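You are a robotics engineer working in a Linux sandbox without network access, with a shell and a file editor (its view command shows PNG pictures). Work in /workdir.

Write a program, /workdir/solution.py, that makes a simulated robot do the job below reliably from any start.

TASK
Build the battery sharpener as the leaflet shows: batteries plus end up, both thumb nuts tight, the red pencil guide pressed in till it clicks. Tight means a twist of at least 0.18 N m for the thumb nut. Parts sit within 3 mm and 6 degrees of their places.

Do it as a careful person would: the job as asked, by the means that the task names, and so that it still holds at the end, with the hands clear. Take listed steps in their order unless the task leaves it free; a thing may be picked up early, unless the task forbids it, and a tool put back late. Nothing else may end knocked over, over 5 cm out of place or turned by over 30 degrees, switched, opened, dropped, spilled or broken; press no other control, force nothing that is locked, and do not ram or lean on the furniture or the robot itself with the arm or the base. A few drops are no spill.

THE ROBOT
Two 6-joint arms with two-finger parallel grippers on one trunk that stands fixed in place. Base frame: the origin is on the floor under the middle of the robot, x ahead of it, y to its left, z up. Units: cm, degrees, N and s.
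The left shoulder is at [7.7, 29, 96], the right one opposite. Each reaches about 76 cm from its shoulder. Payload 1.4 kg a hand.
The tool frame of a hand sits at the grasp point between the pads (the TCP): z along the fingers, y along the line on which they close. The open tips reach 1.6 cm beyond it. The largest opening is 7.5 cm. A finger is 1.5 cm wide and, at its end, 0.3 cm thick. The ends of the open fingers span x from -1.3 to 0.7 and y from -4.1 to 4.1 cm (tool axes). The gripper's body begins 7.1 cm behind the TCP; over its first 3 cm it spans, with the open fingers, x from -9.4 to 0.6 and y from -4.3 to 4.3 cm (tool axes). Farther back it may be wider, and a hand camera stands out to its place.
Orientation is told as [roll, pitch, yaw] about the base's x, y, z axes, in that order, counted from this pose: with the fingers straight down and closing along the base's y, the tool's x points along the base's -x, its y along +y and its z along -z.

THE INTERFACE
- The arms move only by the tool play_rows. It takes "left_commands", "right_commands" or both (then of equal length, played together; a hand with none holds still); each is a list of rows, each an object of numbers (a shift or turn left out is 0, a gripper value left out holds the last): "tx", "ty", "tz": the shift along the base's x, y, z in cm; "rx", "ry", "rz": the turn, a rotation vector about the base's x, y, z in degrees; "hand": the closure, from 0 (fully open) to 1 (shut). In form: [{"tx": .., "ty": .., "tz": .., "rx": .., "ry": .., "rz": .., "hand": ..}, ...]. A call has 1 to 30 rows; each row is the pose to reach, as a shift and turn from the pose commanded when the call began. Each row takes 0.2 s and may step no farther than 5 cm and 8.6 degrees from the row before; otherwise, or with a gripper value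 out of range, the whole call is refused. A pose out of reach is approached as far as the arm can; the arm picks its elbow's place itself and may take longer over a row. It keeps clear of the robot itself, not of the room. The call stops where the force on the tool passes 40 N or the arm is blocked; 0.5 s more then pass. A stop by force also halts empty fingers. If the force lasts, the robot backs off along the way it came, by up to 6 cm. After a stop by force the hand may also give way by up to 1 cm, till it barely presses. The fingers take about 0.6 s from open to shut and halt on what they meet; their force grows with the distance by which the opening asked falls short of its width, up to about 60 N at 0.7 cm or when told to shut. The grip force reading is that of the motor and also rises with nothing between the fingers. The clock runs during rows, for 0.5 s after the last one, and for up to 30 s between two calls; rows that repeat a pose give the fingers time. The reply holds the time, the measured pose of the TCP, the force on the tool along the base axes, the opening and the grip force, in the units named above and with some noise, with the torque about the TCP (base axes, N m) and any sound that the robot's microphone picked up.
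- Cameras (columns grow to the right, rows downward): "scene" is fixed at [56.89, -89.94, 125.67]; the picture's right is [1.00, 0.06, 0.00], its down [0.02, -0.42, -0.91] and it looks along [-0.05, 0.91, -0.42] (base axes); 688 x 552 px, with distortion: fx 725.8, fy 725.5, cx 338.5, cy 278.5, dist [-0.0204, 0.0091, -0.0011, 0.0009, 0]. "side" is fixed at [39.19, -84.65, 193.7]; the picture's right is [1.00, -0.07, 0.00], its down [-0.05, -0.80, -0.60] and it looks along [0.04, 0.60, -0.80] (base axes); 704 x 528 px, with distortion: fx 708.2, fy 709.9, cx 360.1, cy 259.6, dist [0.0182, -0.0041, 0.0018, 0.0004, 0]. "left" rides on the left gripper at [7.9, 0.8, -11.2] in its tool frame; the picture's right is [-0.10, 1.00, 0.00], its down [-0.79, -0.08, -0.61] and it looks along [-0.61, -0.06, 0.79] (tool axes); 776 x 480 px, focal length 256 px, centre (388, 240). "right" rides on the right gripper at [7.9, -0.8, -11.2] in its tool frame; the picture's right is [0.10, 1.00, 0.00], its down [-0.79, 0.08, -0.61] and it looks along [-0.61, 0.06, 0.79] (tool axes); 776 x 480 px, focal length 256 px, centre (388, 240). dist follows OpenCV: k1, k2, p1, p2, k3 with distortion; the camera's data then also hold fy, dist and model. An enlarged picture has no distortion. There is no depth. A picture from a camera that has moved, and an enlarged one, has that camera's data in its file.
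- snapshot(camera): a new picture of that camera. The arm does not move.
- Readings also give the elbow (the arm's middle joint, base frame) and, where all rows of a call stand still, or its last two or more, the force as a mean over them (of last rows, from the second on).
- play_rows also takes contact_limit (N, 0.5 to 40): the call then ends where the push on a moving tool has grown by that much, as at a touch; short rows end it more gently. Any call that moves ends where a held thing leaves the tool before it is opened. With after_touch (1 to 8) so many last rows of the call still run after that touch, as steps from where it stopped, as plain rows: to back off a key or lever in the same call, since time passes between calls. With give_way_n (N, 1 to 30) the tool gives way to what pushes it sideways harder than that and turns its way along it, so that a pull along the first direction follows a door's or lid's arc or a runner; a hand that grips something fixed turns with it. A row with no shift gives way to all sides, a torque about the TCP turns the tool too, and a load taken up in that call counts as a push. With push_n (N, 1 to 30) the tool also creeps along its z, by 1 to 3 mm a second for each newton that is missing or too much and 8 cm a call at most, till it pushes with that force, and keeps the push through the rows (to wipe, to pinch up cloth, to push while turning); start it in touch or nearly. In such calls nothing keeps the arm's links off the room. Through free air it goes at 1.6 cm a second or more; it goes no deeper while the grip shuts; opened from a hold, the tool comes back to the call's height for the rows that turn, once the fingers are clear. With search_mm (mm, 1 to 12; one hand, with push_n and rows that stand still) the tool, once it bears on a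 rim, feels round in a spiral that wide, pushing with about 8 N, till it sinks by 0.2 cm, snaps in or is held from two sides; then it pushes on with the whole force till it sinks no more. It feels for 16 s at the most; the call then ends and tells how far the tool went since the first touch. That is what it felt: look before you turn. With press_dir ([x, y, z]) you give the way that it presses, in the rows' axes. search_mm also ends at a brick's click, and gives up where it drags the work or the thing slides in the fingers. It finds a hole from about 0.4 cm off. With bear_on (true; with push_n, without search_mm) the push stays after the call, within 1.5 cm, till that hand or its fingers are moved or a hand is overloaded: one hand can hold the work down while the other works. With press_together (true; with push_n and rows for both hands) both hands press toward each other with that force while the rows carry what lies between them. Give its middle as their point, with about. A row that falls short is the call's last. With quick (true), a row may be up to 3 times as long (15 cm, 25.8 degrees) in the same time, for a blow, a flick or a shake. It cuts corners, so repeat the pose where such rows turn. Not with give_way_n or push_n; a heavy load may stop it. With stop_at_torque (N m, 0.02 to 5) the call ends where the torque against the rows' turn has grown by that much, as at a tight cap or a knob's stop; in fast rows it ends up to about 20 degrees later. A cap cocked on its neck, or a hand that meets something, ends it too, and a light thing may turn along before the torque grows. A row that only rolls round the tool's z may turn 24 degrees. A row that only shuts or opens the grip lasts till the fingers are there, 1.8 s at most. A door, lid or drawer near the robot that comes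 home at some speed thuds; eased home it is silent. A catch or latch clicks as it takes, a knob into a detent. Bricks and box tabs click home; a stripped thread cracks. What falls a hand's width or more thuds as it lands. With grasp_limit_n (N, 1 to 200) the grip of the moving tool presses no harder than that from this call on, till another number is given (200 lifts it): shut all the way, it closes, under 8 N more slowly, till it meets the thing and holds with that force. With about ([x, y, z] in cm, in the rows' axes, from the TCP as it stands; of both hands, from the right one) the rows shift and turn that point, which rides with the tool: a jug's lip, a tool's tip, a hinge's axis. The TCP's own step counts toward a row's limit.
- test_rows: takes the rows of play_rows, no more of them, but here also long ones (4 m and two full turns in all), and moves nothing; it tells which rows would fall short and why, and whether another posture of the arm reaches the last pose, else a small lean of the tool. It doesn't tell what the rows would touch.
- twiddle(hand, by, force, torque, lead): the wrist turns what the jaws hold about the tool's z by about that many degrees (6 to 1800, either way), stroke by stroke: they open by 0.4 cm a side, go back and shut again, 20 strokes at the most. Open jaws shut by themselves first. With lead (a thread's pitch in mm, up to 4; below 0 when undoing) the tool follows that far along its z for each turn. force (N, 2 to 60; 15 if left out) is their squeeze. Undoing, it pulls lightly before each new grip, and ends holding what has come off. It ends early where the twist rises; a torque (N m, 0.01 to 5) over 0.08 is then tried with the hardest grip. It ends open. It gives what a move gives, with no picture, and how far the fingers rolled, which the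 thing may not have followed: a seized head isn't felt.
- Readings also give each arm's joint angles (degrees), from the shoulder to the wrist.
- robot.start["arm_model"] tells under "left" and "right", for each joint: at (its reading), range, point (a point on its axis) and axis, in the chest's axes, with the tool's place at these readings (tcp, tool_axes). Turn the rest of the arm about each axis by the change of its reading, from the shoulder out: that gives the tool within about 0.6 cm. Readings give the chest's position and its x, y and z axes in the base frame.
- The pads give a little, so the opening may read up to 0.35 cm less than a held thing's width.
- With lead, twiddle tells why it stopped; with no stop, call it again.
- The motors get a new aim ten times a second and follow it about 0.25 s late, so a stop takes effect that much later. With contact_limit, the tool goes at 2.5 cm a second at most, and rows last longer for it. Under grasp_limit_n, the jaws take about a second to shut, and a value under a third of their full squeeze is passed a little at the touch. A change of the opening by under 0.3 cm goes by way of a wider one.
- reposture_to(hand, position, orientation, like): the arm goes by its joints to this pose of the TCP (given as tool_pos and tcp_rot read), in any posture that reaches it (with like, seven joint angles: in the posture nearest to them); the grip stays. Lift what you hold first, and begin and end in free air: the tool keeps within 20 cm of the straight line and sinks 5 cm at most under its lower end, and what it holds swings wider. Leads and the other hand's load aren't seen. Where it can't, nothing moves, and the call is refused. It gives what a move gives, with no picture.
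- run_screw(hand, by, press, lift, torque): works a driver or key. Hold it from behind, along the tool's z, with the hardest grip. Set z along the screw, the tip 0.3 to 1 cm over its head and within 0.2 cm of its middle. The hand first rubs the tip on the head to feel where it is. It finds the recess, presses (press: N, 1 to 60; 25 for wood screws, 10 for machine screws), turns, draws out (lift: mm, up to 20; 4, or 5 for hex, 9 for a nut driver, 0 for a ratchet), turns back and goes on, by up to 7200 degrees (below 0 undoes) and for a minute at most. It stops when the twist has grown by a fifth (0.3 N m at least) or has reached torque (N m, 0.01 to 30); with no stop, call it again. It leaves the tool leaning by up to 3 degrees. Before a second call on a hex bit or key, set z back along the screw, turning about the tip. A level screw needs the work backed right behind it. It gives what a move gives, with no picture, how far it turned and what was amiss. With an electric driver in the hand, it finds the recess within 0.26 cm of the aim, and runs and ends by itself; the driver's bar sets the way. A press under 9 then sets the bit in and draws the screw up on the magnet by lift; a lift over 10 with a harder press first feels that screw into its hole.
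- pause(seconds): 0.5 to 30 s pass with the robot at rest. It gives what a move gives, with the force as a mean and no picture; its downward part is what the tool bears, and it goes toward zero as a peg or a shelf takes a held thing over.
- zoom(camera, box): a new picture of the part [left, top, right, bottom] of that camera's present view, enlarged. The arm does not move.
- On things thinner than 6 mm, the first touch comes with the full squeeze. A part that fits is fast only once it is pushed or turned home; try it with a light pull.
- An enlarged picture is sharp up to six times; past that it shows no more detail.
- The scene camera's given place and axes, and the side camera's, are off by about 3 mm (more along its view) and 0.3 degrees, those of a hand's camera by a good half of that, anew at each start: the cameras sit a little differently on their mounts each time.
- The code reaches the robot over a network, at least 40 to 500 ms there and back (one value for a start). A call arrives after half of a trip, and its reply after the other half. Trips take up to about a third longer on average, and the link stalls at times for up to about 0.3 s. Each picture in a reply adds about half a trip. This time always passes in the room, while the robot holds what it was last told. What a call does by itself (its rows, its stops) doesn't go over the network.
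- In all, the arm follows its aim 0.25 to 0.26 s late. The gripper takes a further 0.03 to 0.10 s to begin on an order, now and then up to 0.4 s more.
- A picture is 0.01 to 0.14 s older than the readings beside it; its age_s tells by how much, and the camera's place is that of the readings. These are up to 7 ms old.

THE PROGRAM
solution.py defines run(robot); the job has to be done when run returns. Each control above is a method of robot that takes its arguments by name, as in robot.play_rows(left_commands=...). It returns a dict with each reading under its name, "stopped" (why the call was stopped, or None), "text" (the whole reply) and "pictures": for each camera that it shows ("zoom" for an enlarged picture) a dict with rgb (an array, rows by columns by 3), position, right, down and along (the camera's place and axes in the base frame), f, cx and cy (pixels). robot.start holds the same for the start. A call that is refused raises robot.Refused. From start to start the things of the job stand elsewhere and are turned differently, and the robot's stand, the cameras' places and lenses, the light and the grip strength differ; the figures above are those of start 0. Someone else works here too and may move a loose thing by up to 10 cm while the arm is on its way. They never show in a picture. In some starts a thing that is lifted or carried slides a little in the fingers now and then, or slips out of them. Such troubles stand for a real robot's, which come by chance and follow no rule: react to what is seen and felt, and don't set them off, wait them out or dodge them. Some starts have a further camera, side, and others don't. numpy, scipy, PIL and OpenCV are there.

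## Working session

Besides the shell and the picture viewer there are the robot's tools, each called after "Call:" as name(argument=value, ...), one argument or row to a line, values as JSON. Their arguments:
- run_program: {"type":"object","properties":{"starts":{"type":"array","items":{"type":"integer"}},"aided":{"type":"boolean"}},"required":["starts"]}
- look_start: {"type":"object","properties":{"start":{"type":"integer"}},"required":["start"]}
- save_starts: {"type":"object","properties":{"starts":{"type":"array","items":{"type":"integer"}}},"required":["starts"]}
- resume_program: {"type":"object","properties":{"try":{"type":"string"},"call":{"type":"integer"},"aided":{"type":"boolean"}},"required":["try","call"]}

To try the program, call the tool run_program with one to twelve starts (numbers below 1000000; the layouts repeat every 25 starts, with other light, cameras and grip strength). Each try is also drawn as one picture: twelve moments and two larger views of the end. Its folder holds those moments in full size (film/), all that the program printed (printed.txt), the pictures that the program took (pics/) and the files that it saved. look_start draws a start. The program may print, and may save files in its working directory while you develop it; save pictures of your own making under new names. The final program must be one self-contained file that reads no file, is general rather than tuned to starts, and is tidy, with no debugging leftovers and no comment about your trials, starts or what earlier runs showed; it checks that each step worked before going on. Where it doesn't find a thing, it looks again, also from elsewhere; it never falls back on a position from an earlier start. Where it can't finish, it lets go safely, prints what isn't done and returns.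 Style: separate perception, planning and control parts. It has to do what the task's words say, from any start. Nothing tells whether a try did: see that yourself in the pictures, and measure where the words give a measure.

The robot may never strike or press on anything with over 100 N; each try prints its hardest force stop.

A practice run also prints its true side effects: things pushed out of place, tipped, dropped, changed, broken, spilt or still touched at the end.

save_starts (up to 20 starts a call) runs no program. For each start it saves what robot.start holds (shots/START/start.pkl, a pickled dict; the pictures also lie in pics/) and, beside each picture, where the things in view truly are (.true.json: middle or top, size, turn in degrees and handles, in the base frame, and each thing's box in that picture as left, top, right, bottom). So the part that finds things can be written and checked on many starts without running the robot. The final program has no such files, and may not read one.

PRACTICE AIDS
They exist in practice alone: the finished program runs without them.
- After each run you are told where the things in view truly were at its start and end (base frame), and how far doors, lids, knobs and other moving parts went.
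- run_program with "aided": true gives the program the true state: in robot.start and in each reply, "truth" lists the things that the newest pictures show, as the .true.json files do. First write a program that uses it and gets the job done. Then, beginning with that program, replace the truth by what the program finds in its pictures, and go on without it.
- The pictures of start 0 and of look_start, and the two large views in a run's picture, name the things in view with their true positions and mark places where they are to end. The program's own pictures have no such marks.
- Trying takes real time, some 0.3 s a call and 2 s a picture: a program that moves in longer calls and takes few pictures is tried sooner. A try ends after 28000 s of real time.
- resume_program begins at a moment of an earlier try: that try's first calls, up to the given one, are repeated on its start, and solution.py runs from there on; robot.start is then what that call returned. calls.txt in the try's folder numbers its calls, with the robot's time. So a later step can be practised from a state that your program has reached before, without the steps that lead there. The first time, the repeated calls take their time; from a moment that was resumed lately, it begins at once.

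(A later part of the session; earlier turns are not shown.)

```bash
cd /workdir; ls; wc -l src/*.py dev/*.py; ls runs | tail -20
```

```text
dev
log.txt
pics
runs
shots
solution.py
src
start0
   103 src/a_geometry.py
   224 src/b_models.py
   272 src/c_vision.py
    87 src/e_chain.py
   426 src/f_plan.py
   153 src/g_hand.py
   358 src/h_job.py
    41 dev/basic.py
    76 dev/bundle.py
    40 dev/colours.py
    55 dev/dims.py
    30 dev/exp1.py
    28 dev/exp2.py
    31 dev/exp3.py
    40 dev/hand0.py
    33 dev/harness.py
    38 dev/kin.py
    47 dev/kit.py
    24 dev/layouts.py
    14 dev/mont.py
    12 dev/util.py
   167 dev/vis.py
  2299 total
014_start9
015_start0
015_start3
015_start9
016_start0
016_start3
016_start9
017_start0
017_start3
017_start9
018_start3
018_start9
020_start1
021_start0
021_start10
021_start2
021_start3
021_start4
021_start8
021_start9
```

```bash
cd /workdir; cat src/a_geometry.py src/b_models.py
```

```text
import functools
import itertools
from collections import namedtuple

import cv2
import numpy as np
from scipy.spatial import ConvexHull
from scipy.spatial.transform import Rotation

cv2.setNumThreads(1)

# ======================================================================================
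# Geometry (cm; degrees where a name says yaw or tilt, else radians)
# ======================================================================================

UP = np.array([0.0, 0.0, 1.0])
FINGERS_DOWN = np.diag([-1.0, 1.0, -1.0])


def turn(vector):
    """Rotation matrix of a rotation vector."""
    return cv2.Rodrigues(np.array(vector, float))[0]


def turn_vector(matrix):
    return Rotation.from_matrix(matrix).as_rotvec()


def unit(vector):
    return np.asarray(vector, float) / (np.linalg.norm(vector) + 1e-12)


def wrap(degrees):
    return (degrees + 180.0) % 360.0 - 180.0


def heading(vector):
    return float(np.degrees(np.arctan2(vector[1], vector[0])))


def direction(yaw):
    return np.array([np.cos(np.radians(yaw)), np.sin(np.radians(yaw)), 0.0])


class Pose:
    """A rigid placement: position p and axes R."""

    def __init__(self, p=(0, 0, 0), R=None):
        self.p = np.array(p, float)
        self.R = np.eye(3) if R is None else np.array(R, float)

    def __matmul__(self, other):
        return Pose(self.p + self.R @ other.p, self.R @ other.R)

    def __call__(self, points):
        return np.asarray(points) @ self.R.T + self.p

    def inverse(self):
        return Pose(-self.R.T @ self.p, self.R.T)

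    def shifted(self, shift):
        return Pose(self.p + shift, self.R)

    def lifted(self, height):
        return self.shifted(UP * height)

    def moved(self, twist, pivot=None):
        """Shifted by twist[:3] and turned by twist[3:] about the pivot (else its own origin)."""
        pivot = self.p if pivot is None else pivot
        R = turn(twist[3:])
        return Pose(pivot + twist[:3] + R @ (self.p - pivot), R @ self.R)

    def twist_to(self, other):
        return np.r_[other.p - self.p, turn_vector(other.R @ self.R.T)]

    @property
    def yaw(self):
        return heading(self.R[:, 0])

    @property
    def lean(self):
        """Degrees between its z axis and the vertical."""
        return float(np.degrees(np.arccos(np.clip(self.R[2, 2], -1, 1))))


def upright(p, yaw=0.0):
    return Pose(p, turn(UP * np.radians(yaw)))


def tool_pose(p, yaw, tilt):
    """Fingers closing level, leaning by tilt from straight down toward the heading yaw."""
    return Pose(p, turn(UP * np.radians(yaw)) @ turn([0, -np.radians(tilt), 0]) @ FINGERS_DOWN)


def yaw_and_tilt(tool):
    yaw = heading(tool.R[:, 1]) - 90.0
    return wrap(yaw), float(np.degrees(np.arctan2(tool.R[:, 2] @ direction(yaw), -tool.R[2, 2])))


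def proper(axes):
    """The rotation matrix nearest to rounded axes (columns)."""
    u, _, vt = np.linalg.svd(np.array(axes, float))
    return u @ vt
from a_geometry import *
# ======================================================================================
# Models: the parts, each with its origin at the middle of its foot, and the gripper
# ======================================================================================

# Solids hide things, are kept clear of, and have a paint.
Tube = namedtuple("Tube", "bore radius z0 z1 paint x y", defaults=(0, 0))
Box = namedtuple("Box", "half_x half_y z0 z1 paint x y", defaults=(0, 0))
# Edges are what a picture shows of a shape.
Rim = namedtuple("Rim", "radius z x y", defaults=(0, 0))
Flanks = namedtuple("Flanks", "radius z0 z1 x y", defaults=(0, 0))
Line = namedtuple("Line", "a b")
Teeth = namedtuple("Teeth", "count root tip root_share tip_share z")
Shape = namedtuple("Shape", "solids edges")


def polyline(*corners):
    return [Line(a, b) for a, b in zip(corners, corners[1:])]


def frame(half_x, half_y, z):
    return polyline(*[(a * half_x, b * half_y, z) for a, b in ((1, 1), (-1, 1), (-1, -1), (1, -1), (1, 1))])


def posts(half_x, half_y, z0, z1):
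    return [Line((x, y, z0), (x, y, z1)) for x in (-half_x, half_x) for y in (-half_y, half_y)]


POST, DRIVE_PIN, IDLER_PIN = (-8.2, 0.0), (-4.4, 0.0), (-0.5, 0.0)
RODS = ((2.4, 3.6), (2.4, -3.6))
WELLS = ((6.6, 2.2), (6.6, -2.2))
PINS = ((POST, 4.4), (DRIVE_PIN, 3.3), (IDLER_PIN, 3.2), (RODS[0], 12.1), (RODS[1], 12.1))
DECK_X, MOTOR_X = -2.6, 1.5
COLLAR_X = MOTOR_X - DECK_X

SHAPES = {
    "base": Shape(
        [Box(9.5, 5, 0.3, 1.42, "blue"), Box(9.35, 4.85, 1.42, 1.6, "blue"), Box(9.3, 4.8, 0, 0.3, "black"),
         *[Tube(0, 0.3, 1.6, top, "steel", *xy) for xy, top in PINS],
         *[Tube(1.34, 1.66, 1.6, 3.58, "black", *xy) for xy in WELLS]],
        [*frame(9.45, 4.93, 1.46), *frame(9.5, 5, 0.4),
         *[Flanks(0.295, 1.8, top - (1.3 if top > 10 else 0.3), *xy) for xy, top in PINS],
         *[edge for xy in RODS for edge in (Rim(0.295, 10.87, *xy), Flanks(0.285, 11.0, 11.95, *xy), Rim(0.2, 12.1, *xy))],
         *[edge for xy in WELLS for edge in (Rim(1.66, 1.63, *xy), Rim(1.63, 3.55, *xy), Rim(1.34, 3.45, *xy),
                                             Flanks(1.66, 1.65, 3.5, *xy))]]),
    "drive gear": Shape(
        [Tube(0, 2.4, 0, 0.68, "white"), Tube(0, 0.8, 0.68, 2.75, "white"), Tube(0, 0.49, 2.75, 3.5, "white")],
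        [Teeth(50, 2.385, 2.6, 0.63, 0.33, 0.68), Rim(0.8, 0.68), Rim(0.8, 1.93), Rim(0.78, 2.74), Flanks(0.8, 0.7, 2.7),
         Flanks(0.49, 2.78, 3.3), Rim(0.49, 2.76)]),
    "idler gear": Shape(
        [Tube(0.33, 1.3, 0, 0.67, "orange"), Tube(0.33, 0.65, 0.67, 1.68, "orange")],
        [Teeth(28, 1.285, 1.5, 0.63, 0.33, 0.67), Rim(0.65, 0.67), Rim(0.63, 1.66), Rim(0.33, 1.68), Flanks(0.65, 0.7, 1.6)]),
    "spacer": Shape(
        [Tube(0.33, 0.7, 0, 2, "black")],
        [Rim(0.7, 0.04), Rim(0.7, 1.95), Rim(0.66, 2), Rim(0.42, 2), Rim(0.335, 1.91), Flanks(0.7, 0.05, 1.95)]),
    "gear deck": Shape(
        [Box(6.4, 4.4, 0, 0.35, "grey"), Tube(1.43, 1.74, 0.35, 1.83, "grey", COLLAR_X)],
        [*frame(6.4, 4.4, 0.35), *frame(6.4, 4.4, 0), Rim(0.85, 0.35, DRIVE_PIN[0] - DECK_X),
         *[Rim(0.35, 0.35, x - DECK_X, y) for x, y in (POST, *RODS)],
         Rim(1.74, 0.35, COLLAR_X), Rim(1.72, 1.8, COLLAR_X), Rim(1.43, 1.71, COLLAR_X), Flanks(1.74, 0.35, 1.75, COLLAR_X)]),
    "motor": Shape(
        [Tube(0, 0.6, 0, 2.2, "brass"), Tube(0, 1.4, 2.2, 5.65, "steel"), Tube(0, 1.4, 5.65, 6.15, "black"),
         Tube(0, 0.4, 6.15, 6.4, "brass")],
        [Flanks(1.4, 2.35, 6.1), Rim(1.4, 2.27), Rim(1.4, 5.64), Rim(1.37, 6.15), Rim(0.4, 6.4)]),
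    "motor block": Shape(
        [Box(2.75, 2.75, 0, 2.8, "wood")],
        [*frame(2.75, 2.75, 2.8), *frame(2.75, 2.75, 0), *posts(2.75, 2.75, 0.1, 2.7)]),
    "cutter head": Shape(
        [Tube(0, 1.3, 0, 1.08, "steel"), Tube(0, 1.1, 1.08, 4.4, "shaded"), Tube(0, 1.3, 4.4, 5.24, "steel"),
         Tube(0.42, 0.8, 5.24, 6, "steel")],
        [Rim(1.3, 0.03), Rim(1.28, 1.06), Flanks(1.3, 0.05, 1.0), Rim(1.3, 4.43), Rim(1.28, 5.22), Flanks(1.3, 4.45, 5.2),
         Rim(0.8, 5.24), Rim(0.78, 5.98), Rim(0.56, 6), Rim(0.415, 5.85), Flanks(0.8, 5.3, 5.95)]),
    "shavings cup": Shape(
        [Tube(2.48, 2.8, 0, 5.38, "smoke"), Tube(1.35, 2.8, 0, 0.3, "smoke")],
        [Rim(2.8, 0.03), Rim(2.78, 5.36), Rim(2.48, 5.36), Flanks(2.8, 0.05, 5.3)]),
    "ring gear": Shape(
        [Tube(1.45, 2.42, 0, 0.65, "black"), Tube(1.45, 2.8, 0.65, 1.4, "black")],
        [Rim(2.8, 0.67), Rim(2.78, 1.38), Flanks(2.8, 0.7, 1.35)]),
    "battery": Shape(
        [Tube(0, 1.31, 0, 3.33, "green"), Tube(0, 1.31, 3.33, 4.7, "label"), Tube(0, 1.22, 4.7, 4.84, "steel"),
         Tube(0, 0.345, 4.84, 5, "steel")],
        [Rim(1.31, 0.2), Rim(1.31, 3.33), Rim(1.31, 4.67), Rim(1.215, 4.84), Rim(0.345, 5), Rim(0.345, 4.84),
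         Flanks(1.31, 0.2, 4.6)]),
    "hood": Shape(
        [Box(9.5, 4.9, 0, 9.04, "blue"), Box(9.5, 5, 9.04, 9.3, "white"), Tube(0.98, 1.78, 9.3, 10.9, "blue", DRIVE_PIN[0])],
        [*frame(9.5, 5, 9.3), *frame(9.5, 5, 9.04), *frame(9.5, 4.9, 0), *posts(9.47, 4.87, 0.2, 8.9),
         *[Rim(0.365, 9.3, *xy) for xy in RODS], Rim(1.78, 9.3, DRIVE_PIN[0]), Rim(1.76, 10.88, DRIVE_PIN[0]),
         Rim(0.975, 10.81, DRIVE_PIN[0]), Flanks(1.78, 9.3, 10.8, DRIVE_PIN[0])]),
    "thumb nut": Shape(
        [Tube(0.33, 0.9, 0, 0.38, "brass"), Tube(0.33, 1.24, 0.38, 1.48, "brass")],
        [Teeth(30, 1.23, 1.3, 0.65, 0.35, 1.48), Teeth(30, 1.23, 1.3, 0.65, 0.35, 0.38), Rim(0.336, 1.48),
         Flanks(1.3, 0.42, 1.44)]),
    "pencil guide": Shape(
        [Tube(0, 0.95, 0, 0.94, "red"), Tube(0.45, 1.4, 0.94, 1.9, "red")],
        [Rim(0.95, 0.05), Flanks(0.95, 0.1, 0.9), Rim(1.4, 0.96), Rim(1.38, 1.88), Rim(0.8, 1.9), Flanks(1.4, 1.0, 1.85)]),
    "leaflet": Shape([Box(21, 14.85, -0.4, 0, "paper", 0, 14.85)], [Line((-21, 0, 0), (21, 0, 0)), Line((21, 0, 0), (21, 29.7, 0)),
                                                                   Line((21, 29.7, 0), (-21, 29.7, 0)), Line((-21, 29.7, 0), (-21, 0, 0))]),
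    "fingertip": Shape(
        [Box(0.4, 0.05, 0, 1.2, "black", 0, 0.15)],
        polyline((-1.95, 0.01, -0.06), (-0.48, 0.01, 1.57), (0.56, 0.01, 1.59), (0.64, 0.27, 1.61), (0.64, 0.76, -1.19),
                 (0.68, 1.58, -3.2))),
    "robot's beam": Shape([Box(13.5, 44, 78.5, 85.2, "black", 3.3), Tube(0, 3, 85.2, 150, "black", -5),
                           *[Tube(0, 5, 85.2, 100, "black", 6, y) for y in (30, -30)]], []),
}
LEAFLET_SLANT = Pose(UP * 0.3, turn([np.radians(60), 0, 0]))

# Where a part is gripped: radius, the band of heights that the fingers may touch, squeeze (N), axes to choose from.
Grip = namedtuple("Grip", "radius floor top force axes", defaults=(((0, 0),),))
GRIPS = {
    "base": Grip(0.3, 9.4, 12.0, 60, RODS),
    "idler gear": Grip(0.65, 0.95, 1.65, 30),
    "drive gear": Grip(0.8, 1.0, 2.7, 30),
    "spacer": Grip(0.7, 0.55, 1.95, 30),
    "gear deck": Grip(1.74, 0.6, 1.8, 60, ((COLLAR_X, 0),)),
    "cutter head": Grip(1.3, 3.7, 5.2, 30),
    "motor": Grip(1.4, 4.3, 6.1, 30),
    "shavings cup": Grip(2.8, 3.4, 5.3, 25),
    "ring gear": Grip(2.8, 0.6, 1.38, 30),
    "battery": Grip(1.31, 2.8, 4.7, 30),
    "hood": Grip(1.78, 9.55, 10.85, 60, ((DRIVE_PIN[0], 0),)),
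    "thumb nut": Grip(1.3, 0.5, 1.45, 30),
    "pencil guide": Grip(1.4, 1.05, 1.85, 40),
}
WEIGHTS = {"base": 8.0, "hood": 3.0}  # N; the other parts are light
# The heights over their seats at which these parts may be let go.
DROPS = {"spacer": np.arange(0, 3.6, 0.5), "gear deck": (0, 0.5, 1.0), "thumb nut": (0.55,), "pencil guide": (0.45,)}
TURNED_PARTS = {"base", "gear deck", "hood", "motor block", "leaflet"}  # the others are round

# The leaflet's steps. A seat is the part's foot on the base; gates are the heights above it at
# which the part meets a pin or a bore on its way down; the mate is the part that leads it there.
Step = namedtuple("Step", "kind seat gates mate")
STEPS = [
    Step("idler gear", (*IDLER_PIN, 1.6), (1.6,), "base"),
    Step("drive gear", (*DRIVE_PIN, 1.6), (1.7,), "base"),
    Step("spacer", (*POST, 1.6), (2.8,), "base"),
    *[Step("spacer", (*rod, 1.6), (10.5,), "base") for rod in RODS],
    Step("gear deck", (DECK_X, 0, 3.6), (8.5, 7.3, 1.5), "base"),
    Step("cutter head", (*DRIVE_PIN, 4.35), (0.75,), "drive gear"),
    Step("motor", (MOTOR_X, 0, 1.7), (3.7, 1.5), "gear deck"),
    Step("shavings cup", (*DRIVE_PIN, 3.95), (6.4, 1.5), "cutter head"),
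    Step("ring gear", (*DRIVE_PIN, 8.68), (1.7, 0.9), "shavings cup"),
    *[Step("battery", (*well, 1.6), (2.0,), "base") for well in WELLS],
    Step("hood", (0, 0, 1.6), (10.5, 2.4, 1.5), "base"),
    *[Step("thumb nut", (*rod, 10.9), (1.2,), "hood") for rod in RODS],
    Step("pencil guide", (*DRIVE_PIN, 11.56), (0.94,), "hood"),
]
STEP_OF = {step.kind: step for step in STEPS}


class Body:
    """A shape at a pose."""

    def __init__(self, kind, pose):
        self.kind, self.pose, self.shape = kind, pose, SHAPES[kind]

    def at(self, pose):
        return Body(self.kind, pose)

    @property
    def corners(self):
        """Corners of the boxes round its solids."""
        return self.pose(np.vstack([bounds(solid) for solid in self.shape.solids]))

    @property
    def height(self):
        return max(solid.z1 for solid in self.shape.solids)


def half_sizes(solid):
    return solid[:2] if isinstance(solid, Box) else (solid.radius, solid.radius)


def bounds(solid):
    a, b = half_sizes(solid)
    return np.array(list(itertools.product((solid.x - a, solid.x + a), (solid.y - b, solid.y + b), (solid.z0, solid.z1))))


@functools.lru_cache(None)
def ball_round(kind):
    corners = Body(kind, Pose()).corners
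    middle = (corners.min(0) + corners.max(0)) / 2
    return middle, np.linalg.norm(corners - middle, axis=1).max()


class Convex:
    """A convex piece: its corners, and its faces as rows (normal, offset), positive outside."""

    def __init__(self, corners, faces=None):
        self.corners = np.array(corners, float)
        self.faces = np.unique(ConvexHull(self.corners).equations.round(5), axis=0) if faces is None else faces

    def at(self, pose, grown=0.0):
        normals = self.faces[:, :3] @ pose.R.T
        return Convex(pose(self.corners), np.c_[normals, self.faces[:, 3] - normals @ pose.p - grown])


def block(xs, ys, zs):
    return Convex(list(itertools.product(xs, ys, zs)))


def prism(radius, zs, x=0.0, y=0.0):
    return Convex([1.04 * radius * direction(a) + (x, y, z) for a in range(15, 360, 30) for z in zs])


def finger(sign, sections):
    """A piece of a finger of the shut gripper, from its sections (z, least x, greatest x, thickness)."""
    return Convex([(x, sign * y, z) for z, back, front, thick in sections for x in (back, front) for y in (0, thick)])


FINGER_SECTIONS = ((1.62, -0.55, 0.63, 0.3), (0.3, -1.75, 0.68, 0.53), (-1.2, -3.3, 0.7, 0.8), (-3.2, -6.0, 0.8, 1.7),
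                   (-4.8, -10.0, 1.1, 2.6), (-7.1, -10.0, 1.2, 2.6))
FINGERS = [(sign, finger(sign, FINGER_SECTIONS[a:b])) for sign in (1, -1) for a, b in ((0, 3), (2, 4), (3, 6))]
PALM = [block((-9.4, 0.8), (-4.3, 4.3), (-10.1, -6.4)), prism(3.2, (-23, -10), x=-4.4),
        block((-1.5, 7.5), (-1.0, 1.0), (-14.2, -12.2)), block((7.0, 10.3), (-2.2, 2.2), (-14.2, -10.8))]
PAD = np.array([(x, 0, z) for z in np.linspace(-0.3, 1.6, 14) for x in np.linspace(max(-1.5, 0.9 * z - 1.92), 0.6, 9)])
MOST_OPEN = 7.5


def finger_pieces(opening):
    return [piece.at(Pose((0, sign * opening / 2, 0))) for sign, piece in FINGERS]


def hull_of(solid):
    return Convex(bounds(solid)) if isinstance(solid, Box) else prism(solid.radius, (solid.z0, solid.z1), solid.x, solid.y)
```

```bash
cd /workdir; cat src/c_vision.py src/e_chain.py
```

```text
from b_models import *
# ======================================================================================
# Perception, part 1: laying the edges of a model on those of a picture
# ======================================================================================


def camera_pose(picture):
    return Pose(picture["position"], proper(np.transpose([picture["right"], picture["down"], picture["along"]])))


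class View:
    """A picture with its pinhole camera; screens are convex things that may hide the scene."""

    def __init__(self, rgb, focal, centre, pose, screens=()):
        self.rgb, self.focal, self.centre, self.pose, self.screens = rgb, focal, np.array(centre), pose, screens
        self.size = np.array(rgb.shape[1::-1])
        self.cache = {}

    @classmethod
    def of(cls, picture, pose=None, screens=()):
        rgb, focal, centre = np.ascontiguousarray(picture["rgb"]), picture["f"], (picture["cx"], picture["cy"])
        if picture.get("dist") is not None:
            lens = np.array([[focal, 0, centre[0]], [0, picture["fy"], centre[1]], [0, 0, 1]])
            plain = np.array([[focal, 0, centre[0]], [0, focal, centre[1]], [0, 0, 1]])
            rgb = cv2.undistort(rgb, lens, np.array(picture["dist"], float), None, plain)
        return cls(rgb, focal, centre, pose or camera_pose(picture), screens)

    def project(self, points):
        """Pixel coordinates and depths."""
        local = (np.asarray(points) - self.pose.p) @ self.pose.R
        return self.focal * local[..., :2] / np.maximum(local[..., 2:], 1e-3) + self.centre - 0.5, local[..., 2]

    def shows(self, pixels, depths, border=3):
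        return (depths > 2) & (pixels > border).all(-1) & (pixels < self.size - 1 - border).all(-1)

    def scale_at(self, point):
        """Pixels to a cm."""
        return self.focal / max(2.0, (point - self.pose.p) @ self.pose.R[:, 2])

    def slopes(self, blur):
        """Colour gradients along x and y, relative to the local brightness."""
        if blur not in self.cache:
            soft = cv2.GaussianBlur(self.rgb.astype(np.float32), (0, 0), blur)
            grey = cv2.transform(soft, np.full((1, 3), 1 / 3))
            level = (cv2.GaussianBlur(grey, (0, 0), 3 * blur) + 20) / float(1.25 * np.hypot(blur, 0.8))
            tone = cv2.transform(soft, 1.5 * np.eye(3) - 0.5 / 3)
            step = np.array([[-1, 0, 1]], np.float32)
            self.cache[blur] = np.dstack([cv2.filter2D(tone, -1, k) for k in (step, step.T)]) / level[..., None]
        return self.cache[blur]


def pick_pixels(image, pixels):
    """Bilinear samples of an image at a 2-d array of pixel coordinates."""
    pixels = np.ascontiguousarray(pixels, np.float32)
    return cv2.remap(image, pixels, None, cv2.INTER_LINEAR, borderMode=cv2.BORDER_REPLICATE)


def line_points(a, b, step):
    a, b = np.array(a, float), np.array(b, float)
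    count = int(np.clip(np.linalg.norm(b - a) / step, 2, 40))
    return a + np.outer((np.arange(count) + 0.7) / (count + 0.4), b - a), np.tile(unit(b - a), (count, 1))


def ring_points(radius, angles, z):
    return np.c_[radius * np.cos(angles), radius * np.sin(angles), np.full(len(angles), z)]


def edge_points(edge, eye, step):
    """Points and tangents along a model edge, as seen from eye."""
    if isinstance(edge, Line):
        return line_points(edge.a, edge.b, step)
    if isinstance(edge, Rim):
        count = int(np.clip(2 * np.pi * edge.radius / step, 10, 72))
        angles = (np.arange(count) + 0.5) * 2 * np.pi / count
        return ring_points(edge.radius, angles, edge.z) + (edge.x, edge.y, 0), ring_points(1, angles + np.pi / 2, 0)
    if isinstance(edge, Flanks):
        toward = eye[:2] - (edge.x, edge.y)
        aside = np.arccos(min(1.0, edge.radius / np.linalg.norm(toward)))
        left, right = ring_points(edge.radius, np.arctan2(toward[1], toward[0]) + np.array([aside, -aside]), 0)
        low, high = np.array([edge.x, edge.y, edge.z0]), np.array([edge.x, edge.y, edge.z1])
        pair = line_points(left + low, left + high, step), line_points(right + high, right + low, step)
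        return tuple(np.vstack(part) for part in zip(*pair))
    pitch = 2 * np.pi / edge.count
    angles = np.arange(edge.count) * pitch
    corners = [ring_points(radius, angles + share * pitch / 2, edge.z) for radius, share in (
        (edge.root, -edge.root_share), (edge.tip, -edge.tip_share), (edge.tip, edge.tip_share), (edge.root, edge.root_share))]
    starts, ends = np.vstack(corners[:3]), np.vstack(corners[1:])
    return (starts + ends) / 2, (ends - starts) / np.linalg.norm(ends - starts, axis=1, keepdims=True)


def slab_span(origin, rays, low, high):
    rays = np.where(np.abs(rays) < 1e-9, 1e-9, rays)
    a, b = (low - origin) / rays, (high - origin) / rays
    return np.minimum(a, b), np.maximum(a, b)


def disc_span(origin, rays, radius):
    a, b = (rays * rays).sum(1) + 1e-12, rays @ origin
    square = b * b - a * (origin @ origin - radius * radius)
    root = np.sqrt(np.maximum(square, 0))
    return np.where(square > 0, (-b - root) / a, np.inf), np.where(square > 0, (-b + root) / a, -np.inf)


def first_hit(solid, origin, rays, shrink=0.0):
    """Multiple of each ray at which it enters the solid; infinite where it misses."""
    near, far = slab_span(origin[2], rays[:, 2], solid.z0 + shrink, solid.z1 - shrink)
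    flat = origin[:2] - (solid.x, solid.y)
    if isinstance(solid, Box):
        spans = [slab_span(flat[k], rays[:, k], shrink - half, half - shrink) for k, half in enumerate(solid[:2])]
    else:
        spans = [disc_span(flat, rays[:, :2], solid.radius - shrink)]
    for a, b in spans:
        near, far = np.maximum(near, a), np.minimum(far, b)
    if isinstance(solid, Tube) and solid.bore:
        a, b = disc_span(flat, rays[:, :2], solid.bore + shrink)
        near = np.where((near >= a) & (near <= b), b, near)
    return np.where((near < far) & (near > 0), near, np.inf)


def hidden_from(eye, points, bodies, screens=(), shrink=0.06):
    """Which points are hidden by the bodies or the screens."""
    rays = points - eye
    lengths = (rays * rays).sum(1)
    hidden = np.zeros(len(points), bool)
    for body in bodies:
        middle, radius = ball_round(body.kind)
        toward = body.pose(middle) - eye
        nearest = np.clip(rays @ toward / lengths, 0, 1)
        close = np.flatnonzero(nearest * (nearest * lengths - 2 * rays @ toward) + toward @ toward < radius ** 2)
        if len(close):
            origin, local = (eye - body.pose.p) @ body.pose.R, rays[close] @ body.pose.R
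            for solid in body.shape.solids:
                hidden[close] |= first_hit(solid, origin, local, shrink) < 1
    for planes in screens:
        along, room = rays @ planes[:, :3].T, -(planes[:, :3] @ eye + planes[:, 3])
        steps = room / np.where(np.abs(along) < 1e-9, 1e-9, along)
        near, far = np.where(along < 0, steps, 0).max(1), np.where(along >= 0, steps, 1).min(1)
        hidden |= near < np.minimum(far, 1)
    return hidden


Outline = namedtuple("Outline", "points pixels normals pulls labels scales")


def outline(view, bodies, others, pivot, spacing=5.0):
    """Visible edge points of the bodies; pulls are the pixels that a twist moves each across its edge."""
    points, tangents, labels = [], [], []
    for body in bodies:
        eye, step = body.pose.inverse()(view.pose.p), spacing / view.scale_at(body.pose.p)
        for edge in body.shape.edges:
            local, along = edge_points(edge, eye, step)
            labels.append(np.full(len(local), len(labels)))
            points.append(body.pose(local))
            tangents.append(along @ body.pose.R.T)
    points, tangents, labels = np.vstack(points), np.vstack(tangents), np.concatenate(labels)
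    pixels, depths = view.project(points)
    keep = np.flatnonzero(view.shows(pixels, depths))
    keep = keep[~hidden_from(view.pose.p, points[keep], [*bodies, *others], view.screens)]
    points, pixels, depths = points[keep], pixels[keep], depths[keep]
    along = view.project(points + 0.01 * tangents[keep])[0] - pixels
    normals = np.c_[-along[:, 1], along[:, 0]] / (np.linalg.norm(along, axis=1, keepdims=True) + 1e-12)
    pull = np.c_[normals * view.focal, -(normals * (pixels - view.centre)).sum(1)] / depths[:, None] @ view.pose.R.T
    return Outline(points, pixels, normals, np.c_[pull, np.cross(points - pivot, pull)], labels[keep], view.focal / depths)


def edge_strength(view, pixels, normals, blur):
    """Colour step across and along the edges at a 2-d array of pixels, one row for each normal."""
    slopes = view.slopes(blur)
    x, y = pick_pixels(slopes[..., :3], pixels), pick_pixels(slopes[..., 3:], pixels)
    nx, ny = normals.astype(np.float32).T[:, :, None, None]
    return np.linalg.norm(x * nx + y * ny, axis=2), np.linalg.norm(x * ny - y * nx, axis=2)


def edge_peaks(view, line, reach):
    """Offsets and weights of the picture's edges along each normal of an outline."""
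    steps = np.arange(-reach - 1, reach + 2)
    across, along = edge_strength(view, line.pixels[:, None] + line.normals[:, None] * steps[:, None], line.normals,
                                  1.0 if reach < 11 else 2.0)
    before, peak, after = across[:, :-2], across[:, 1:-1], across[:, 2:]
    offsets = steps[1:-1] + np.clip(0.5 * (before - after) / np.minimum(before - 2 * peak + after, -1e-6), -0.5, 0.5)
    real = (peak > before) & (peak >= after) & (along[:, 1:-1] < 0.6 * peak)
    return offsets, np.where(real, peak ** 2 / (peak ** 2 + 0.12 ** 2), 0)


def information_of(spread, axes):
    """The 6 x 6 information of six expected errors along and about these axes."""
    axes = np.kron(np.eye(2), axes)
    return axes @ np.diag(np.array(spread, float) ** -2) @ axes.T


Fit = namedtuple("Fit", "move information quality count")


def fit_edges(views, bodies, others, spread, reaches=(8, 4, 3), start=None):
    """The rigid move of the bodies that lays their edges on the pictures'.

    spread holds the six expected errors along and about the first body's axes, or their 6 x 6
    information in the room's axes. Each model edge may be a little off by itself.
    """
    pivot = bodies[0].pose.p
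    prior = information_of(spread, bodies[0].pose.R) if np.ndim(spread) == 1 else spread
    twist = np.zeros(6) if start is None else np.array(start, float)
    for reach in reaches:
        moved = [body.at(body.pose.moved(twist, pivot)) for body in bodies]
        seen = [(view, outline(view, moved, others, pivot + twist[:3])) for view in views]
        seen = [(view, line) for view, line in seen if len(line.points) > 3]
        if not seen:
            return Fit(Pose(), np.zeros((6, 6)), 0.0, 0)
        offsets, strengths = map(np.vstack, zip(*[edge_peaks(view, line, reach + 1) for view, line in seen]))
        pulls = np.vstack([line.pulls for _, line in seen])
        labels = np.concatenate([line.labels + 1000 * i for i, (_, line) in enumerate(seen)])
        members = (labels[:, None] == np.unique(labels)).astype(float)
        slack = np.hypot(0.25, 0.004 * np.concatenate([line.scales for _, line in seen]))
        design = np.c_[pulls, members * slack[:, None]]
        step = np.zeros(design.shape[1])
        for width in np.geomspace(0.6 * reach, max(0.8, 0.2 * reach), 6):
            votes = (strengths * np.exp(-0.5 * ((offsets - (design @ step)[:, None]) / width) ** 2)) ** 2
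            total = votes.sum(1)
            targets, found = (votes * offsets).sum(1) / (total + 1e-12), total / (total + 0.1)
            weighted = design.T * found / width ** 2
            normal = weighted @ design + np.diag(np.r_[np.zeros(6), np.ones(len(step) - 6)])
            normal[:6, :6] += prior
            step = np.linalg.solve(normal, weighted @ targets - np.r_[prior @ twist, np.zeros(len(step) - 6)])
        twist = twist + step[:6]
    information = np.linalg.inv(np.linalg.inv(normal)[:6, :6]) - prior
    return Fit(Pose().moved(twist, pivot), information, float(found.mean()), len(found))


def best_shift(view, bodies, others, radius):
    """The twist across the line of sight, within radius cm, that best lays the bodies on edges."""
    pivot = bodies[0].pose.p
    line = outline(view, bodies, others, pivot, spacing=8.0)
    if len(line.points) < 4:
        return np.zeros(6)
    scale = view.scale_at(pivot)
    stride = max(1.0, radius * scale / 20)
    steps = np.arange(-20, 21) * stride
    shifts = np.array([s for s in itertools.product(steps, steps) if np.hypot(*s) <= radius * scale + 1])
    across, along = edge_strength(view, line.pixels[:, None] + shifts * (line.scales / scale)[:, None, None],
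                                  line.normals, 1.0 if stride < 1.8 else 2.0)
    strength = np.maximum(across - along, 0)
    scores = (strength / (strength + 0.2)).mean(0) * (1 - 0.15 * (shifts ** 2).sum(1) / (radius * scale + 1) ** 2)
    return np.r_[view.pose.R[:, :2] @ shifts[scores.argmax()] / scale, 0, 0, 0]


Sighting = namedtuple("Sighting", "pose quality count information")


def sight(views, bodies, others, spread, radius=0.0):
    """Where the first of these bodies, which move as one, is seen; it is sought within radius cm."""
    first = bodies[0]
    teeth = [edge.count for edge in first.shape.edges if isinstance(edge, Teeth)]
    starts = [(np.zeros(6), (6, 4, 3))]
    if radius:
        starts.append((best_shift(views[0], bodies, others, radius), (14, 8, 4, 3)))
    fit = max((fit_edges(views, bodies, others, spread, reaches, start) for start, reaches in starts), key=lambda f: f.quality)
    pose = fit.move @ first.pose
    if teeth:
        phases = [pose @ upright((0, 0, 0), share * 360 / teeth[0]) for share in (0, 0.25, -0.25, 0.5)]
        fit, pose = max(((fit_edges(views, [first.at(phase)], others, spread, (5, 3)), phase) for phase in phases),
                        key=lambda pair: pair[0].quality)
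        pose = fit.move @ pose
    return Sighting(pose, fit.quality, fit.count, fit.information)


def fit_mount(view, opening):
    """The camera's pose on the gripper, from a view of the open fingers that is posed in the tool's frame."""
    fingers = [Body("fingertip", Pose((0, sign * opening / 2, 0), np.diag([1, sign, 1]))) for sign in (1, -1)]
    prior = information_of((0.2, 0.2, 0.4, 0.003, 0.003, 0.003), view.pose.R)
    starts = [np.r_[view.pose.R @ shift, 0, 0, 0] for shift in itertools.product((-0.2, 0.2), (-0.15, 0.15), (-0.3, 0.3))]
    fit = max((fit_edges([view], fingers, [], prior, (14, 8, 4, 3), start) for start in starts), key=lambda f: f.quality)
    return fit.move.inverse() @ view.pose, fit.quality
from c_vision import *
# ======================================================================================
# Arm model: kinematics, and the error between the readings and the true hand
# ======================================================================================


class Chain:
    """One arm. Joints: swing, shoulder, elbow (0 is straight), wrist pitch, wrist bend, roll."""

    # Spread of the error terms: joint zeros, sag under weight, arm's foot, tool's seat.
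    ERROR_SPREAD = np.r_[np.radians([2, 3, 4, 4, 3, 3]), np.radians([0.3, 0.5, 0.7, 0.5]),
                         [0.5] * 3, np.radians([0.6] * 3), [0.4] * 3, np.radians([0.5, 0.5, 1.5])]

    def __init__(self, start, side):
        model = start["arm_model"][side]
        real = [i for i, axis in enumerate(model["axis"]) if any(axis)]
        chest = Pose(start["chest position"], proper(np.transpose(start["chest axes"])))
        points = chest(np.array(model["point"])[real])
        axes = np.array(model["axis"])[real] @ chest.R.T
        tool = chest @ Pose(model["tcp"], proper(np.transpose(model["tool_axes"])))
        wrist = points[4] + axes[4] * ((points[3] - points[4]) @ axes[4])
        self.foot = np.r_[points[0, :2], points[1, 2]]
        self.links = np.linalg.norm(np.diff([self.foot, *points[1:4], wrist], axis=0), axis=1)
        self.tip = tool.R.T @ (tool.p - wrist)
        self.errors = np.zeros(len(self.ERROR_SPREAD))
        joints = self.solve(tool)[0]
        signs = np.sign((self.forward(joints)[2] * axes).sum(1))
        travel = np.array(model["range"])[real] - np.array(model["at"])[real, None]
        self.limits = np.sort(joints[:, None] + signs[:, None] * np.radians(travel), axis=1)
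        self.limits[2, 0] = 0.0

    def forward(self, joints):
        """Tool pose, with a point on each joint's axis and the axes."""
        swing, bend, roll = joints[0], joints[4], joints[5]
        out = np.array([np.cos(swing), np.sin(swing), 0.0])
        across = np.array([-out[1], out[0], 0.0])
        pitches = np.r_[np.pi / 2, np.cumsum(joints[1:4])]
        steps = self.links[:, None] * (np.outer(np.sin(pitches), out) + np.outer(np.cos(pitches), UP))
        points = self.foot + np.cumsum(steps, axis=0)
        bent = turn(UP * swing) @ turn([0, pitches[3], 0]) @ turn([bend, 0, 0])
        R = bent @ turn(UP * roll)
        return (Pose(points[3] + R @ self.tip, R), np.vstack([self.foot, points, points[3]]),
                np.array([UP, across, across, across, bent[:, 0], bent[:, 2]]))

    def solve(self, tool):
        """Joints for a tool pose, and by how much the pose lies beyond the stretched arm."""
        offset, upper, fore, wrist = self.links
        x, y, z = tool.p - tool.R @ self.tip - self.foot
        swing = np.arctan2(y, x)
        M = turn(-UP * swing) @ tool.R
        pitch = np.arctan2(M[0, 2], M[2, 2]) % (2 * np.pi)
        out, up = np.hypot(x, y) - offset - wrist * np.sin(pitch), z - wrist * np.cos(pitch)
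        span = np.hypot(out, up)
        elbow = np.arccos(np.clip((span ** 2 - upper ** 2 - fore ** 2) / (2 * upper * fore), -1, 1))
        shoulder = np.arctan2(out, up) - np.arctan2(fore * np.sin(elbow), upper + fore * np.cos(elbow))
        joints = [swing, shoulder, elbow, pitch - shoulder - elbow,
                  np.arcsin(np.clip(-M[1, 2], -1, 1)), np.arctan2(M[1, 0], M[1, 1])]
        return np.array(joints), span - upper - fore

    def joint_error(self, joints, errors):
        levers = np.sin(np.cumsum(joints[1:4]))
        loads = np.cumsum((levers * [7.0, 4.5, 1.0])[::-1])[::-1]
        sag = np.r_[0, errors[6:10] * np.r_[loads - [7.0, 4.0, 0.0], np.sin(joints[4])], 0]
        return errors[:6] + sag

    def mounts(self, errors):
        return Pose().moved(errors[10:16], self.foot), Pose().moved(errors[16:22])

    def true_pose(self, read, errors=None):
        """Where the tool truly is when it reads so."""
        errors = self.errors if errors is None else errors
        joints = self.solve(read)[0]
        foot, seat = self.mounts(errors)
        rest = self.forward(joints)[0].inverse() @ read
        return foot @ self.forward(joints + self.joint_error(joints, errors))[0] @ rest @ seat

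    def joints_for(self, tool):
        """Joint readings that put the tool truly there, and their margin to the limits (degrees)."""
        foot, seat = self.mounts(self.errors)
        true, beyond = self.solve(foot.inverse() @ tool @ seat.inverse())
        joints = true - self.joint_error(true - self.joint_error(true, self.errors), self.errors)
        margins = np.degrees(np.minimum(joints - self.limits[:, 0], self.limits[:, 1] - joints))
        margins[2] = 0.5 * min(margins[2], np.degrees(true[2]))
        return joints, (margins.min() if beyond < 0 else min(margins.min(), -beyond))

    def reading_for(self, tool):
        return self.forward(self.joints_for(tool)[0])[0]
```

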